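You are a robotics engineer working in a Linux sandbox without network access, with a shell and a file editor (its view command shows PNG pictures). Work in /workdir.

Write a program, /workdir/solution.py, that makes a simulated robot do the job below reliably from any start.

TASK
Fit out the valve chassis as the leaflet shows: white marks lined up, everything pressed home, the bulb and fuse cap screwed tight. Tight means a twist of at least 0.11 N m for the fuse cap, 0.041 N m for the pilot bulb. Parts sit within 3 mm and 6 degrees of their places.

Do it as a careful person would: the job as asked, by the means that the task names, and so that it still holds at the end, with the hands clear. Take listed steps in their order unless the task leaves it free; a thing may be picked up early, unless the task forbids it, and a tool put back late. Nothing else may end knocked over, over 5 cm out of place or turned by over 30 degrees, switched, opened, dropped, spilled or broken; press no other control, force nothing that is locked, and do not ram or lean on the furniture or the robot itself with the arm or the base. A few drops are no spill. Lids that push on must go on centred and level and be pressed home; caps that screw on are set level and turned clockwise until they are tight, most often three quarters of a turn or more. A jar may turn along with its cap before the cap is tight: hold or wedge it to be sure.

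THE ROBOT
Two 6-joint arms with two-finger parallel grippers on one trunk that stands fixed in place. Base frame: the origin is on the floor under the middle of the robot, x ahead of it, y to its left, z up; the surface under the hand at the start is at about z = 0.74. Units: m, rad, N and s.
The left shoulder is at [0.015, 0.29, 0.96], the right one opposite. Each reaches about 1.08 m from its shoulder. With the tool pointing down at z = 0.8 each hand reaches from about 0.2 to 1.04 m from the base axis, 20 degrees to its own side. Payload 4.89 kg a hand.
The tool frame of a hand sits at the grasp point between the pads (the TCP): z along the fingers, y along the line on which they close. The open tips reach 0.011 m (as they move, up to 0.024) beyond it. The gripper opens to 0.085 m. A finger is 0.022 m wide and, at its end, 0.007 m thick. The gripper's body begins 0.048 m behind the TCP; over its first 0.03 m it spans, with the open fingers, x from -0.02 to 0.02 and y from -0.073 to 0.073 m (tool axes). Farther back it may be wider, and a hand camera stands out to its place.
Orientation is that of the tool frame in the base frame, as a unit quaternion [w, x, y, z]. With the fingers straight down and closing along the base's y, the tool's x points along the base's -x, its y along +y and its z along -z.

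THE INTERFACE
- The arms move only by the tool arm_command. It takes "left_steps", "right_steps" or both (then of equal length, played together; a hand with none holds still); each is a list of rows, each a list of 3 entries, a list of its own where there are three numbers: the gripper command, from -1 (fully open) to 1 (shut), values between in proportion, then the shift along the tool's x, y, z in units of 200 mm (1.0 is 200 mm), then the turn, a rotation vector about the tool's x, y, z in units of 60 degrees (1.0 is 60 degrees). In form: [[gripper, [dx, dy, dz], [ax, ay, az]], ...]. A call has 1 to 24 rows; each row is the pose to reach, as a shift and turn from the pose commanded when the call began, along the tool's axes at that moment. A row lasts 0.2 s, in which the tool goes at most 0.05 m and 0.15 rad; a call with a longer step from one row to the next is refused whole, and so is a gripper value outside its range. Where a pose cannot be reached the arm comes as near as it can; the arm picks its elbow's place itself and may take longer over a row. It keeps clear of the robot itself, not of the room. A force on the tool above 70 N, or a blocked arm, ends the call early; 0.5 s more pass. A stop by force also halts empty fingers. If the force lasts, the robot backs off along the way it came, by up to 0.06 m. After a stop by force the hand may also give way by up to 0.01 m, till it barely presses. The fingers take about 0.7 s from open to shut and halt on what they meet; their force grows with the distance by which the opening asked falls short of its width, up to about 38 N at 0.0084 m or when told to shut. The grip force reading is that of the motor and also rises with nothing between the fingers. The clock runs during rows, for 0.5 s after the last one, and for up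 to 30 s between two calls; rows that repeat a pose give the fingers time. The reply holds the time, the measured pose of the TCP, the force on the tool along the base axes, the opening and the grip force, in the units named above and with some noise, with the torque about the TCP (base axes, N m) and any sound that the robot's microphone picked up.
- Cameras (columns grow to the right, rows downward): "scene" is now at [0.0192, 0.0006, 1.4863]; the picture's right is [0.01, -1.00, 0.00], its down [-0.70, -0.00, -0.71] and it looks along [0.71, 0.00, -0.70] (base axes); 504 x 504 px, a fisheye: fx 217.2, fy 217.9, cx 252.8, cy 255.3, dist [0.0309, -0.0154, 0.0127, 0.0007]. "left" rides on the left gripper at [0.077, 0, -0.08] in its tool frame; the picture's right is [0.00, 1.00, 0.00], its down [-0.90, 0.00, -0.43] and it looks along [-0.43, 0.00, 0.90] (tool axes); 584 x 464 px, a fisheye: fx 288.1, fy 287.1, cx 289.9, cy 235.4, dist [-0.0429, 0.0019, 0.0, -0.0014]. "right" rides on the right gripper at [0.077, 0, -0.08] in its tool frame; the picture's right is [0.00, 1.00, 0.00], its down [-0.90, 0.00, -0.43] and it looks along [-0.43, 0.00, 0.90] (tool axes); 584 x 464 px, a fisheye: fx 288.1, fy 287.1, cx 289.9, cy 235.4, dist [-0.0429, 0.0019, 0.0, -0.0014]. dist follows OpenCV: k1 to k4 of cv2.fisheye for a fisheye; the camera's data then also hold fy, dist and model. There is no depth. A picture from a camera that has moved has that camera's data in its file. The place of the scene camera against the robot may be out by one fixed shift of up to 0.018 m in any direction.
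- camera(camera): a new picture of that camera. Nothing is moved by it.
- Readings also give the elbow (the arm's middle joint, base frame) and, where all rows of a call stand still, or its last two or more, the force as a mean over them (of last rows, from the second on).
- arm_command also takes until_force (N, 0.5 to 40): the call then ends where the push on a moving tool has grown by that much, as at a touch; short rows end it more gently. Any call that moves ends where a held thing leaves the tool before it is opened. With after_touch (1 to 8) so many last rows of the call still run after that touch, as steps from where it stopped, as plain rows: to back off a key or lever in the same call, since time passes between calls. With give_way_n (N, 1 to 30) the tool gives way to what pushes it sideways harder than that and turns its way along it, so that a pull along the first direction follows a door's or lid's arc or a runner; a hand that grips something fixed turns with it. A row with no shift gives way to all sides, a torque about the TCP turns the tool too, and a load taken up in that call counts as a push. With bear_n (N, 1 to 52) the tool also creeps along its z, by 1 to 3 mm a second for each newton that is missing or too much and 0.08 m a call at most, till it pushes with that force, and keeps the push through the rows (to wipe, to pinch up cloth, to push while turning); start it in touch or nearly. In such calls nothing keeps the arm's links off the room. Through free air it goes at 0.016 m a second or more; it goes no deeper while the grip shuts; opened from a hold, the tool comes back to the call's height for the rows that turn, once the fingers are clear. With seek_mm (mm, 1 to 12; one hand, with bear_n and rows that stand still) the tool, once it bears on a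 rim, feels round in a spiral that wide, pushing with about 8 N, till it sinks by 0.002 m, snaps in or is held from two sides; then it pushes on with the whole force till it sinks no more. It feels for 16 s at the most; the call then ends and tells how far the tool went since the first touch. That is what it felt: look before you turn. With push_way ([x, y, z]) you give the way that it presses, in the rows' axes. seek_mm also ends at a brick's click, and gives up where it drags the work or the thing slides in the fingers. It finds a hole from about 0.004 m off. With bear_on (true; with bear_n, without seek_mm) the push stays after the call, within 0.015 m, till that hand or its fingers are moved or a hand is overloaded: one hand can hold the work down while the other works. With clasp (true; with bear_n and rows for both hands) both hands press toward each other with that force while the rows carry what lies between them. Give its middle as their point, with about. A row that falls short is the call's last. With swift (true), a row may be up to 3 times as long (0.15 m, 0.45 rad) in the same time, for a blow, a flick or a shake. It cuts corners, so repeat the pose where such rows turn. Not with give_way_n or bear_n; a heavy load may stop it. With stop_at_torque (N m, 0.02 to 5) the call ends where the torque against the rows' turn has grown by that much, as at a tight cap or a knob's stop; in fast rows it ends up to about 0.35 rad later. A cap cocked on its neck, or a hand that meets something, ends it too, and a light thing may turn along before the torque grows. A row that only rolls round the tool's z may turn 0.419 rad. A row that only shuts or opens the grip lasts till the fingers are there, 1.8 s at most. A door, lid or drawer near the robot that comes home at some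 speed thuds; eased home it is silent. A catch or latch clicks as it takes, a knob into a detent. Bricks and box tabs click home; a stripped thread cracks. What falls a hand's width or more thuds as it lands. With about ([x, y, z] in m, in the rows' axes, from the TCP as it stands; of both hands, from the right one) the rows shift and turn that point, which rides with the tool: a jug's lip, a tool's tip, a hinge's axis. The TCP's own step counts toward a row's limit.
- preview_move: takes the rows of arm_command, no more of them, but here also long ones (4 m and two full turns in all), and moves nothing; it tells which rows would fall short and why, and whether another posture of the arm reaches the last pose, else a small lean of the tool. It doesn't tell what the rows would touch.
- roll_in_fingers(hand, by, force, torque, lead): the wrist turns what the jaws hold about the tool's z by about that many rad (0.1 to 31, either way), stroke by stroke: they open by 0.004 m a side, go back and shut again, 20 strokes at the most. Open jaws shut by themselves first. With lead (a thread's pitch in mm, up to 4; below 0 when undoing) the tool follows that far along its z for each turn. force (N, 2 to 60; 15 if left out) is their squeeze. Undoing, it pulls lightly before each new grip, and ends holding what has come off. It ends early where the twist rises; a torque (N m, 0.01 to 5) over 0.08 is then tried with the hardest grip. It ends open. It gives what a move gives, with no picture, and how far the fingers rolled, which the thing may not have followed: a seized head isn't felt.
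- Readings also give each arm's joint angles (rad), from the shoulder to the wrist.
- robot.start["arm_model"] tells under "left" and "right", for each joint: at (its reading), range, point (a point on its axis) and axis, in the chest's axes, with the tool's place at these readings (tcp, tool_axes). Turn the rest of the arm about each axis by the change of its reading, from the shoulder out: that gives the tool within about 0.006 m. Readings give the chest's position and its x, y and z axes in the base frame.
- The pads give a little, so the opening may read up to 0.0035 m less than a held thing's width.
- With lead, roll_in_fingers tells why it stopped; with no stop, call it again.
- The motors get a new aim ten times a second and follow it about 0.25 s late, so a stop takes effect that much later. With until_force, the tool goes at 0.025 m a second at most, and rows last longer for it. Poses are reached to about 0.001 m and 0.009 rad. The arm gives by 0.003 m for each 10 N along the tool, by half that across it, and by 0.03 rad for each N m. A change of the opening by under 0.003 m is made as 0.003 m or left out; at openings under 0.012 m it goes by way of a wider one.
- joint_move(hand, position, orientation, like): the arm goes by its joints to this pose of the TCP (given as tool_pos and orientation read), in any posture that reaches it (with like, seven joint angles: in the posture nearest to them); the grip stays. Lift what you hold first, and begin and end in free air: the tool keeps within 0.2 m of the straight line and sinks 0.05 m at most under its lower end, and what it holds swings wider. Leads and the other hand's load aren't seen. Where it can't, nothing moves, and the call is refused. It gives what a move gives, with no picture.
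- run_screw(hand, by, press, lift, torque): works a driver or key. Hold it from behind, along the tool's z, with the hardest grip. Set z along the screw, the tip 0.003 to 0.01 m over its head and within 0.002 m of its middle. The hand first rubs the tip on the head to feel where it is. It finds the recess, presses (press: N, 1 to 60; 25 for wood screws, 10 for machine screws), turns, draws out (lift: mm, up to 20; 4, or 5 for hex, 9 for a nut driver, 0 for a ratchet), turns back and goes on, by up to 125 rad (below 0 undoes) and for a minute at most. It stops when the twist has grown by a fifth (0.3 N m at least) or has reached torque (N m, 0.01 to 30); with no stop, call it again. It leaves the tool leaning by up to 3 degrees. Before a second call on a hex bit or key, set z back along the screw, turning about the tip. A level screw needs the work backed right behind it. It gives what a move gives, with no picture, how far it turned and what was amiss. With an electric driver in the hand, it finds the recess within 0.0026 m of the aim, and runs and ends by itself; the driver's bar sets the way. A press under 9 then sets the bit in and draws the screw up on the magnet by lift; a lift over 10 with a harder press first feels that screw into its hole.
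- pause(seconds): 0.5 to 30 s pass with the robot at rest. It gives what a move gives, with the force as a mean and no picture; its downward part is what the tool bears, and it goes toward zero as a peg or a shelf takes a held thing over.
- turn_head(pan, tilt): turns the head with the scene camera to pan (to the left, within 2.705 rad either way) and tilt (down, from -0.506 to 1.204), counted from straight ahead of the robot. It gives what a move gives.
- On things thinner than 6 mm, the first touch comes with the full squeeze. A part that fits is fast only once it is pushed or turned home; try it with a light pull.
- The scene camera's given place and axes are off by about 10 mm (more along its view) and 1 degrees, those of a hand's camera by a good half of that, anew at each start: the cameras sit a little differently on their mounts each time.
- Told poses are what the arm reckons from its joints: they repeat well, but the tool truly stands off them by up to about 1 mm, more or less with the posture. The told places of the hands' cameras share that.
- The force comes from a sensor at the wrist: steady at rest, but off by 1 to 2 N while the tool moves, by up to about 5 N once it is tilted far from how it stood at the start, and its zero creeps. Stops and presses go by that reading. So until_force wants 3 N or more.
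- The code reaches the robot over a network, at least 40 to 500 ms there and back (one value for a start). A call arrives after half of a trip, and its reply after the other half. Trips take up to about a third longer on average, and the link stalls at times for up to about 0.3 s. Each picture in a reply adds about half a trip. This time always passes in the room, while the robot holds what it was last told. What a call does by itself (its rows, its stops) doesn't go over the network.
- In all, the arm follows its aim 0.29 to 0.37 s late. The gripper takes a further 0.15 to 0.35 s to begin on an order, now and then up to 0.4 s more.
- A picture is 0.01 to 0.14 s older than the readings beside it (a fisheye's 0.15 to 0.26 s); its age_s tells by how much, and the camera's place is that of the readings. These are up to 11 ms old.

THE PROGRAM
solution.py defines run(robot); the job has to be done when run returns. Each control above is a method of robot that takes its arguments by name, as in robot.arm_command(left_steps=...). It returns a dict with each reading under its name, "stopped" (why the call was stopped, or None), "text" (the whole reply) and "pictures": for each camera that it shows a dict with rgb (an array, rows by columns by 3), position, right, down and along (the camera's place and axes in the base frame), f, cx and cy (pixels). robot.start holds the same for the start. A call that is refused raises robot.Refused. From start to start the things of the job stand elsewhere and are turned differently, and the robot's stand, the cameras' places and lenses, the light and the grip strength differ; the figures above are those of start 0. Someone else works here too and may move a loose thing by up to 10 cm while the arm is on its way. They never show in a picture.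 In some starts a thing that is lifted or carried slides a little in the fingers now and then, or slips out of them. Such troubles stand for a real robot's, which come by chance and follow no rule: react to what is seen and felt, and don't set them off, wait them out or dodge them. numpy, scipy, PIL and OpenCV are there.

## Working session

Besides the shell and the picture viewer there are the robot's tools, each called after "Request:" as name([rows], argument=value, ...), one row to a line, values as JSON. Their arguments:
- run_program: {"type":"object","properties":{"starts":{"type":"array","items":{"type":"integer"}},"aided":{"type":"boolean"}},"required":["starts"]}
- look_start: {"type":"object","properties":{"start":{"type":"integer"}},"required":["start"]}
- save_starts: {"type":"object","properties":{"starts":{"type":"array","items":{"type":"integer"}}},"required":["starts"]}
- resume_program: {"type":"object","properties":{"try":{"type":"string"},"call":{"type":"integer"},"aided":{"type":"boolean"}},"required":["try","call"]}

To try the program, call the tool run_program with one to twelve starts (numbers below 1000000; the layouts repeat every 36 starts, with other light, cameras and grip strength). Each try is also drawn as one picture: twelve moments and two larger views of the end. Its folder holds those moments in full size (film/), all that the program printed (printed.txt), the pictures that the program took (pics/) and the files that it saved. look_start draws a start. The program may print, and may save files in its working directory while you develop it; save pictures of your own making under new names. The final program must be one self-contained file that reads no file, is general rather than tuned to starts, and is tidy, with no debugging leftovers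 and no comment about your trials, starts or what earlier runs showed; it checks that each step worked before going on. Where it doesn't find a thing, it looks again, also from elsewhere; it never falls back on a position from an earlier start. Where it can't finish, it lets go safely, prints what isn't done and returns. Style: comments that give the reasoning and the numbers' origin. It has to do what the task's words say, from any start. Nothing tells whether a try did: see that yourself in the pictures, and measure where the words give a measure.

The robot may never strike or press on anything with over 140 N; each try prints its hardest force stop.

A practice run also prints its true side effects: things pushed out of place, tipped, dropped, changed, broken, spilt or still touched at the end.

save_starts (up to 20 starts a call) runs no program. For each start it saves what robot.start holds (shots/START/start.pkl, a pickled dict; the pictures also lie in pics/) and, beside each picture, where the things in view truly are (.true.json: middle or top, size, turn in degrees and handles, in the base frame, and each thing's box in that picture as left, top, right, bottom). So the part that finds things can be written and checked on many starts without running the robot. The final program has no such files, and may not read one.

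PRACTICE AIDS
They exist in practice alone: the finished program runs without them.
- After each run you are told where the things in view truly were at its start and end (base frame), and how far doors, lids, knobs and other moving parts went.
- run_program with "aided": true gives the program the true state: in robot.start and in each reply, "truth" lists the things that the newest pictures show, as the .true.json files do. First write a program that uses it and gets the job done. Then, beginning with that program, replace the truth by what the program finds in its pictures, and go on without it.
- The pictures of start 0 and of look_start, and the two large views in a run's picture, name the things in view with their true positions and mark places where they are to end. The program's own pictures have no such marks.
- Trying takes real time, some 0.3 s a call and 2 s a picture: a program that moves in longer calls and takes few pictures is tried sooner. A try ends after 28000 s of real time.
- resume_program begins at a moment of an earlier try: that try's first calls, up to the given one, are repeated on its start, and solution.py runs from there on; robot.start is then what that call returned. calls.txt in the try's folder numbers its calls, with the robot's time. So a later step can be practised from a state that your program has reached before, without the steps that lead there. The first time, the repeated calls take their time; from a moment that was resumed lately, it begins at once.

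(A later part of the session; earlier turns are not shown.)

```bash
cd /workdir; ls src; wc -l src/*; ls runs | tail -30
```

```text
00_head.py
10_geometry.py
20_robot_model.py
30_things.py
40_views.py
45_colours.py
50_finding.py
55_in_hand.py
60_moving.py
70_grasps.py
75_surveying.py
80_handling.py
90_fitting.py
95_job.py
    10 src/00_head.py
   294 src/10_geometry.py
    90 src/20_robot_model.py
   134 src/30_things.py
   124 src/40_views.py
   171 src/45_colours.py
   348 src/50_finding.py
    98 src/55_in_hand.py
   287 src/60_moving.py
   110 src/70_grasps.py
   198 src/75_surveying.py
   522 src/80_handling.py
   226 src/90_fitting.py
   105 src/95_job.py
  2717 total
037_start50
037_start54
038_start39
039_start75
039_start77
039_start82
039_start86
039_start90
039_start91
040_start20
040_start21
040_start22
040_start23
040_start24
040_start25
040_start26
040_start27
040_start28
040_start29
040_start30
040_start31
041_start24
041_start25
041_start28
041_start29
041_start30
041_start32
041_start33
041_start34
041_start35
```

```bash
cd /workdir; python3 dev/build.py; cat src/00_head.py src/20_robot_model.py src/30_things.py src/40_views.py
```

```text
2718 lines; long: []
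"""Fit out the valve chassis as its leaflet shows.

The two hand cameras are calibrated on the chassis, and every part on the bench is found by
fitting its shape to the pictures. Then, in the leaflet's order, each part is picked up, measured
in the hand by the other hand's camera (its white mark too), handed over until it is held by its
top, and felt into its seat; one that stood upright and has no key goes there directly. It is
pressed until it snaps or screwed until the twist stops the wrist, and a touch on its top checks
that it is home. After a trouble the program looks again and goes on from what it finds.
"""



# ---------------------------------------------------------------- the robot's body
# Link lengths and joint ranges are those of robot.start["arm_model"]; the ranges are narrowed
# so that the elbow and the wrist stay clear of their stretched (singular) postures, and the
# camera of its own forearm.

SIDE = {"left": 1, "right": -1}
UPPER_ARM, FOREARM, WRIST_OFFSET, WRIST, HAND = 0.425, 0.392, 0.134, 0.100, 0.242
JOINT_LOW = np.array([-1.5, -1.0, 0.30, 0.3, 0.25, -2.93])
JOINT_HIGH = np.array([1.3, 1.75, 2.65, 4.5, 2.38, 2.93])
FULL_OPENING = 0.085


def shoulder(hand):
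    return np.array([0.06, 0.42 * SIDE[hand], 0.96])


def forward(hand, q):
    """Tool pose at the joint angles q, and the ends of the arm's links as (a, b, radius)."""
    s = SIDE[hand]
    swing, lift, elbow, pitch, yaw, roll = np.moveaxis(q, -1, 0)[..., None]
    out = level(-s * swing[..., 0])
    inward = -s * np.cross(Z, out)
    slope = lift + elbow - pitch
    ahead, down = out * np.cos(slope) - Z * np.sin(slope), -Z * np.cos(slope) - out * np.sin(slope)
    knee = shoulder(hand) + UPPER_ARM * (np.sin(lift) * out + np.cos(lift) * Z)
    cuff = knee + FOREARM * (np.sin(lift + elbow) * out + np.cos(lift + elbow) * Z)
    bend = cuff + WRIST_OFFSET * inward
    wrist = bend + WRIST * ahead
    z = down * np.sin(yaw) + inward * np.cos(yaw)
    x = -ahead * np.cos(roll) + s * np.cross(z, ahead) * np.sin(roll)
    # The robot's own guard keeps the other wrist well off the upper arm and the elbow, so these get 25 mm more.
    # The forearm is as thick as its housings all along: it touches things 66 mm from its axis.
    links = [(shoulder(hand) + 0.138 * inward, knee + 0.138 * inward, 0.085),
             (knee - 0.02 * inward, knee + 0.16 * inward, 0.09), (knee, cuff + 0.005 * inward, 0.068),
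             (cuff + 0.05 * inward, bend, 0.048), (bend - 0.02 * ahead, wrist, 0.048),
             (wrist - 0.02 * z, wrist + 0.085 * z, 0.046)]
    return pose(wrist + HAND * z, axes(z, x)), links


def inverse(hand, T):
    """Joint angles, elbow up, for the tool poses T; NaN where the arm can't take them."""
    s, z = SIDE[hand], T[..., :3, 2]
    wrist = T[..., :3, 3] - HAND * z - shoulder(hand)
    with np.errstate(invalid="ignore", divide="ignore"):
        heading = np.arctan2(wrist[..., 1], wrist[..., 0]) + s * np.arcsin(WRIST_OFFSET / norm(wrist[..., :2]))
        out = level(heading)
        yaw = np.arccos(np.clip(np.sum(z * -s * np.cross(Z, out), -1), -1, 1))
        slope = np.arctan2(-np.sum(z * out, -1), -z[..., 2])
        ahead = out * np.cos(slope)[..., None] - Z * np.sin(slope)[..., None]
        r, h = np.sum((wrist - WRIST * ahead) * out, -1), (wrist - WRIST * ahead)[..., 2]
        elbow = np.arccos((r * r + h * h - UPPER_ARM ** 2 - FOREARM ** 2) / (2 * UPPER_ARM * FOREARM))
        lift = np.arctan2(r, h) - np.arctan2(FOREARM * np.sin(elbow), UPPER_ARM + FOREARM * np.cos(elbow))
        x = T[..., :3, 0]
        roll = s * np.arctan2(np.sum(np.cross(ahead, x) * z, -1), -np.sum(ahead * x, -1))
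        return np.stack([-s * heading, lift, elbow, lift + elbow - slope, yaw, roll], -1)


def room_in_joints(q):
    """How far the joint nearest to a limit is from it; negative beyond it or out of reach."""
    return np.nan_to_num(np.minimum(q - JOINT_LOW, JOINT_HIGH - q).min(-1), nan=-1.0)


def tip_reach(opening):
    """How far the finger tips stand beyond the TCP: they swing on 57.5 mm links (11 to 24 mm)."""
    return np.sqrt(0.0575 ** 2 - (0.037 - (FULL_OPENING - opening) / 2) ** 2) - 0.033


@lru_cache(maxsize=None)
def hand_shape(opening_mm):
    """The gripper in its tool frame, from the task's figures and from side views of it."""
    y, tip = opening_mm / 2, tip_reach(opening_mm * MM) / MM
    swing = np.arcsin((y - 5.5) / 57.5)
    crank = np.array([30.6 + 31.5 * np.cos(0.57 - swing), -83.5 + 31.5 * np.sin(0.57 - swing)])
    solids = [box("robot", (-19, 19), (-38, 38), (-100, -75)), box("robot", (-19, 19), (-18, 18), (-75, -56)),
              rod("robot", (-160, -96), 39), box("robot", (-52, -26), (-16, 16), (-116, -80)),
              bar((35, 0, -117), (72, 0, -100), 6, 8), bar((89, 0, -107), (77, 0, -80), 15, 15)]
    for s in (-1, 1):
        solids += [box("robot", (-11, 11), sorted((s * y, s * (y + 7))), (tip - 38, tip)),
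                   box("robot", (-7.5, 7.5), sorted((s * (y + 7), s * (y + 13))), (tip - 46, tip - 6.5)),
                   bar((0, s * (y + 2), tip - 42), (0, s * (y + 31), tip - 53), 13.5, 6),
                   bar((0, s * 13, -78), (0, s * (y + 7), tip - 42), 19.5, 6),
                   bar((0, s * (y + 25), tip - 49), (0, s * crank[0], crank[1] - 4), 13.5, 6.5),
                   bar((0, s * 30, -84), (0, s * crank[0], crank[1]), 13.5, 7)]
    return Shape(*solids)


def gripper(opening):
    return hand_shape(int(round(np.clip(opening, 0, FULL_OPENING) / MM)))


# ---------------------------------------------------------------- the things of the job
# Sizes in mm, measured in close pictures. A part's frame has its origin at the end that goes
# in first, z along the part and -y toward its white mark.

BENCH_TOP = 0.74
DECK, SOCKET_TOP = 40, 54.5


def plug(colour, radius, top):
    return [rod("pins", (2, 14), 9.3, rims=(False, False)), rod(colour, (0, 14), 3.9, rims=(True, False)),
            rod(colour, (14, top), radius)]


def rounded(colour, half, radius, zs):
    """A square prism with rounded upright edges."""
    flat = half - radius
    cross = [box(colour, (-x, x), (-y, y), zs) for x, y in ((half, flat), (flat, half))]
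    corners = [rod(colour, zs, radius, at) for at in itertools.product((-flat, flat), repeat=2)]
    return [solid._replace(rims=(False, False)) for solid in cross + corners]


SHAPES = {
    "rectifier": Shape(*plug("red", 16, 30), *lathe("glass", (30, 14), (47, 16.8), (64, 19.5), (72, 18), (84, 13)),
                       *lathe("mirror", (84, 13), (96, 12), (103, 5))),
    "capacitor": Shape(*plug("black", 15.5, 26), rod("blue", (26, 83), 16), rod("mirror", (83, 84), 14)),
    "output valve": Shape(*plug("black", 16, 30), rod("glass", (30, 86), 14.5),
                          *lathe("mirror", (86, 14.5), (92.5, 10.5), (95, 3))),
    "small valve": Shape(*plug("yellow", 14.5, 30), rod("glass", (30, 67), 13),
                         *lathe("mirror", (67, 13), (73.5, 9.5), (76, 3))),
    "coil": Shape(*plug("black", 14, 20), *rounded("copper", 16, 4, (20, 76)),
                  *[box("label", (-x, x), (-y, y), (40, 58)) for x, y in ((12, 16.1), (16.1, 12))]),
    "can": Shape(rod("dark", (0, 0.3), 18), rod("silver", (0.3, 80.7), 19), rod("sheen", (80.7, 81), 18),
                 rod("dark", (81, 81.1), 5.5, rims=(False, True))),
    "bulb": Shape(rod("brass", (0, 9), 4), *lathe("opal", (9, 6), (23.5, 6), (27, 4.3))),
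    "fuse": Shape(rod("silver", (0, 6.5), 3.1), rod("steel", (6.5, 25.5), 3.1), rod("silver", (25.5, 32), 3.1)),
    "hood": Shape(rod("maroon", (0, 0.3), 8.5), rod("lacquer", (0.3, 3), 10.5), rod("lacquer", (3, 34), 10)),
    "fuse cap": Shape(rod("black", (0, 21), 10)),
    "small knob": Shape(rod("dark", (0, 0.2), 3.2), rod("brown", (0.2, 17.8), 12.5), rod("brass", (17.8, 18), 7.3)),
    "tuning knob": Shape(rod("dark", (0, 0.2), 3.2), rod("ivory", (0.2, 17.8), 16.7), rod("brass", (17.8, 18), 9.8)),
}

# Places on the chassis: x to the right and y to the back of one who reads its labels.
PLAIN_SOCKETS = [(-62, 66), (0, 66), (62, 66), (124, 66), (-62, 0), (62, 0)]
SKIRTED_SOCKETS = [(-124, 0), (0, 0), (124, 0)]
FUSE_HOLDER, LAMP_HOLDER, SHAFTS = (-128, -66), (-68, -66), [(0, -66), (62, -66), (124, -66)]


def chassis_solids():
    yield box("side", (-166, 166), (-98, 98), (0, DECK - 0.5))
    yield box("deck", (-166, 166), (-98, 98), (DECK - 0.5, DECK))
    for x, y in PLAIN_SOCKETS + SKIRTED_SOCKETS:
        if (x, y) in SKIRTED_SOCKETS:
            yield rod("deck", (DECK, SOCKET_TOP - 2), 17, (x, y))
        yield rod("socket", (SOCKET_TOP - 2 if (x, y) in SKIRTED_SOCKETS else DECK, SOCKET_TOP), 17, (x, y))
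        yield rod("black", (SOCKET_TOP, SOCKET_TOP + 0.1), 4.3, (x, y), rims=(False, True))
        yield box("paper", (x - 1.75, x + 1.75), (y - 16.9, y - 9.9), (SOCKET_TOP, SOCKET_TOP + 0.3))
    yield box("black", (-156, -92), (50, 75), (DECK, 94.5))
    yield box("yellow", (-143, -104), (37, 88), (48, 86))
    yield rod("black", (DECK, 61), 7, FUSE_HOLDER)
    yield rod("black", (DECK, 43), 11, LAMP_HOLDER)
    yield rod("steel", (43, 55.5), 8.2, LAMP_HOLDER)
    for at in SHAFTS:
        yield rod("brass", (DECK, 42), 7, at)
        yield rod("steel", (42, 55.5), 2.7, at)


SHAPES["chassis"] = Shape(*chassis_solids())
SHAPES["rack"] = Shape(box("wood", (-93, 93), (-93, 93), (0, 20)),
                       *[rod("hole", (20, 20.1), 10.5, at, rims=(False, True))
                         for at in itertools.product((-62, 0, 62), repeat=2)])
SHAPES["board"] = Shape(box("wood", (-93, 93), (-93, 93), (0, 16)))
FUSE_WELL = np.array([-66, 61.5, 4]) * MM  # the floor of the board's well for the fuse
# An A3 sheet that leans back by 19 degrees on a like sheet; x points away from the reader. It is
# found by its face. After that its pixels are ignored, and it is given a wide berth.
SHAPES["leaflet"] = Shape(box("paper", (0, 1), (-210, 210), (0, 297), spin(Y, 19 * DEG)))
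LEAFLET_STAND = Shape(*[box("room", (-8, 8), (-220, 220), (0, 307), pose(X * x * MM, turn(Y * lean * DEG)))
                        for x, lean in ((0, 19), (194, -19))], box("room", (10, 190), (-220, 220), (0, 20)))


def length_of(name):
    return max(s.T[2, 3] + s.half[2] for s in SHAPES[name].solids)


class Hole(NamedTuple):
    """Radii in mm: one within the hole, and two between which its rim lies."""
    middle: float
    inner: float
    outer: float
    contrast: float  # log of rim over middle; halfway between what the two ends show


class Kind(NamedTuple):
    """How a part is held and where it ends, in mm; heights are those of its foot over the bench."""
    depths: tuple  # how far down from its top the finger tips go, to put it in
    hold: float  # the length over which the pads should hold it
    rim: float  # height at which it meets its seat if it is off the middle
    inside: float  # below this height it has found its way in
    home: float
    funnel: float = 0  # depth of the chamfer that leads it in
    over: float = 0  # height of the part that it goes over
    pins: float = 0  # length of its pins; parts with pins are keyed and marked
    hole: Hole = None  # where only a hole tells its ends apart
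    snaps: bool = True
    torque: float = 0  # N m at which a screwed part is tight
    lean: float = 22  # degrees; a grasp that leans so far from its axis is as bad as one more hand-over


# A plug's spigot goes 3.5 mm into the socket before its key decides; it is in once it is 5 mm down.
PLUG = dict(rim=SOCKET_TOP, inside=SOCKET_TOP - 5, home=41, pins=14)
KNOB = Kind((11, 8, 6.5), 9, rim=55.5, inside=50, home=44, funnel=3.5, hole=Hole(1.5, 4.5, 6, 0.6))
KINDS = {
    "rectifier": Kind((48, 44), 12, **PLUG),
    "capacitor": Kind((24, 17), 18, **PLUG),
    "output valve": Kind((30, 23), 18, **PLUG),
    "small valve": Kind((27, 21), 16, **PLUG),
    "coil": Kind((22, 15), 18, **PLUG),
    "can": Kind((22, 15), 18, rim=SOCKET_TOP, inside=48, home=DECK, over=117, hole=Hole(4, 10, 15, 0.95)),
    "bulb": Kind((14, 11, 8), 8, rim=55.5, inside=53.3, home=47.3, snaps=False, torque=0.041, lean=45),
    "fuse": Kind((9, 7), 8, rim=61, inside=46, home=DECK, funnel=3, snaps=False),
    "hood": Kind((18, 12, 9), 12, rim=55.5, inside=51, home=45, over=74.5, hole=Hole(4, 8, 9.3, 0.6)),
    "fuse cap": Kind((12, 9, 7), 9, rim=61, inside=58.8, home=53.5, over=72, hole=Hole(5, 7.5, 8.5, 0.35),
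                     snaps=False, torque=0.11, lean=7.5),
    "small knob": KNOB,
    "tuning knob": KNOB,
}

# The leaflet's steps, in its order.
JOB = [("rectifier", (-62, 66)), ("capacitor", (0, 66)), ("output valve", (62, 66)), ("output valve", (124, 66)),
       *[("small valve", at) for at in SKIRTED_SOCKETS], ("coil", (-62, 0)), ("coil", (62, 0)),
       *[("can", at) for at in SKIRTED_SOCKETS], ("bulb", LAMP_HOLDER), ("fuse", FUSE_HOLDER),
       ("hood", LAMP_HOLDER), ("fuse cap", FUSE_HOLDER),
       ("small knob", SHAFTS[0]), ("small knob", SHAFTS[1]), ("tuning knob", SHAFTS[2])]


# ---------------------------------------------------------------- pictures

class View:
    """A hand camera's picture, with where that hand stood and what of the robot may be in it."""

    def __init__(self, picture, hand, tool, mount, body, holder=None):
        self.rgb = np.asarray(picture["rgb"])
        self.focal = np.array([picture["f"], picture["fy"]], np.float32)
        self.centre = np.array([picture["cx"], picture["cy"]], np.float32)
        self.dist = [float(k) for k in picture["dist"]]
        self.hand, self.tool, self.camera, self.body = hand, tool, tool @ mount, body
        self.holder = holder  # the other hand's tool pose

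    def stretch(self, angle):
        k, a2 = self.dist, angle * angle
        return 1 + a2 * (k[0] + a2 * (k[1] + a2 * (k[2] + a2 * k[3])))

    def pixels(self, p):
        """Fisheye projection of points in the camera's frame."""
        r = np.sqrt(p[..., 0] ** 2 + p[..., 1] ** 2) + 1e-9
        angle = np.minimum(np.arctan2(r, p[..., 2]), 1.4)
        return p[..., :2] * (angle * self.stretch(angle) / r)[..., None] * self.focal + self.centre

    def inside(self, uv):
        """The picture ends at its frame and at the lens's image circle."""
        height, width = self.rgb.shape[:2]
        u, v = uv[..., 0], uv[..., 1]
        return ((u > 1) & (u < width - 2) & (v > 1) & (v < height - 2)
                & ((u - self.centre[0]) ** 2 + (v - self.centre[1]) ** 2 < (width / 2 - 8) ** 2))

    def sample(self, uv):
        return cv2.remap(self.rgb.astype(np.float32), uv.astype(np.float32), None, cv2.INTER_LINEAR)


def unhidden(eye, points, solid_things, body):
    """Which points the eye sees. Things are shrunk a little, as the points lie on them; the robot is grown."""
    distance = norm(points - eye)
    rays, seen = (points - eye) / distance[:, None], np.ones(len(points), bool)
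    for things, grow in ((solid_things, -0.25 * MM), (body, 1.5 * MM)):
        for thing in things:
            for _, near, depth in thing.hits(eye, rays, grow):
                seen[near[depth < distance[near]]] = False
    return seen


def find_edges(view, uv, normals, reach, slide):
    """For outline points: how far along its normal the picture's edge lies (px), and how clear it is.

    With slide, the outline as a whole may first move by that many pixels to where it fits best."""
    steps = np.arange(-(reach + 1.5 * slide) - 1, reach + 1.5 * slide + 1.01, 0.5)
    tangents = normals[:, ::-1] * [-1, 1]
    across = uv[:, None] + steps[:, None] * normals[:, None]
    profile = sum(view.sample(across + k * tangents[:, None]) for k in (-1, 0, 1)) / 3
    slope = norm(ndimage.gaussian_filter1d(profile, 1.6, axis=1, order=1))
    clear = slope / (slope + 0.03 * profile.mean(2) + 2.0)
    expected = np.zeros(len(uv))
    if slide:
        shifts = np.stack(grid(*[np.arange(-slide, slide + 1.0)] * 2), 1)
        index = np.rint((shifts @ normals.T - steps[0]) * 2).astype(int)
        soft = ndimage.gaussian_filter1d(clear ** 2, reach / 2, axis=1)
        expected = normals @ shifts[soft[np.arange(len(uv)), index].sum(1).argmax()]
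    peak = np.zeros(slope.shape, bool)
    peak[:, 1:-1] = (slope[:, 1:-1] >= slope[:, :-2]) & (slope[:, 1:-1] > slope[:, 2:])
    merit = peak * clear * np.maximum(1 - ((steps - expected[:, None]) / (reach + 0.5)) ** 2, 0)
    best, rows = np.clip(merit.argmax(1), 1, len(steps) - 2), np.arange(len(uv))
    before, at, after = (slope[rows, best + k] for k in (-1, 0, 1))
    offset = steps[best] + 0.25 * (before - after) / np.minimum(before - 2 * at + after, -1e-6)
    found = merit[rows, best] > 0
    return np.where(found, offset, 0), np.where(found, clear[rows, best], 0)


# Glass shows only a faint outline, a ring of pins has no smooth one, and not each face of a coil has its label.
EDGE_TRUST = {"glass": 0.25, "mirror": 0.5, "pins": 0, "label": 0}


class EdgeFit(NamedTuple):
    x: np.ndarray
    support: np.ndarray  # for each view: the share of the outline that lies on an edge


def fit_edges(views, shape, locate, spread, slide, reaches=(4, 3, 2, 1.5), step=3 * MM, others=()):
    """Least squares on edges: the numbers x that lay the shape's outline on the pictures' edges.

    locate(x, view) gives the poses of the camera and of the shape; x = 0 is the first guess and
    spread its uncertainty. Edges are searched anew, and nearer by, in each round."""
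    def seen(x, view, points):
        camera, T = locate(x, view)
        return view.pixels(place(inv(camera) @ T, points))

    def misfit(x):
        return np.concatenate([np.sum((seen(x, v, points) - goal) * normals, 1)
                               for v, points, goal, normals, *_ in matches])

    x, spread = np.zeros(len(spread)), np.asarray(spread)
    for reach in reaches:
        matches = []
        for view in views:
            camera, T = locate(x, view)
            eye = (inv(T) @ camera)[:3, 3]
            lines = [s.outline(eye, step) for s in shape.solids]
            trust = np.repeat([EDGE_TRUST.get(s.colour, 1) for s in shape.solids], [len(line[0]) for line in lines])
            points, tangents = map(np.vstack, zip(*lines))
            keep = (trust > 0) & view.inside(seen(x, view, points)) & unhidden(
                camera[:3, 3], place(T, points), [Thing("", shape, T), *others], view.body)
            points, tangents = points[keep], tangents[keep]
            if len(points) < 8:
                continue
            uv = seen(x, view, points)
            normals = unit(seen(x, view, points + 0.1 * MM * tangents) - uv)[:, ::-1] * [-1, 1]
            offset, clear = find_edges(view, uv, normals, reach, slide)
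            matches.append((view, points, uv + offset[:, None] * normals, normals, clear ** 2, trust[keep]))
        if not matches:
            return EdgeFit(x, np.zeros(1))
        clear, trust = np.concatenate([m[4:] for m in matches], 1)
        for scale in (reach + slide, reach / 2, reach / 4, reach / 4):
            r = misfit(x)
            J = np.stack([(misfit(x + 1e-5 * e) - r) / 1e-5 for e in np.eye(len(x))], 1)
            weight = trust * clear / (1 + (r / scale) ** 2)
            x = x - np.linalg.solve(J.T * weight @ J + np.diag(spread ** -2.0), J.T * weight @ r + x / spread ** 2)
        slide = 0
    good = np.split((np.abs(misfit(x)) < 0.8) & (clear > 0.1), np.cumsum([len(m[1]) for m in matches])[:-1])
    return EdgeFit(x, np.array([np.average(g, weights=m[5]) for g, m in zip(good, matches)]))
```

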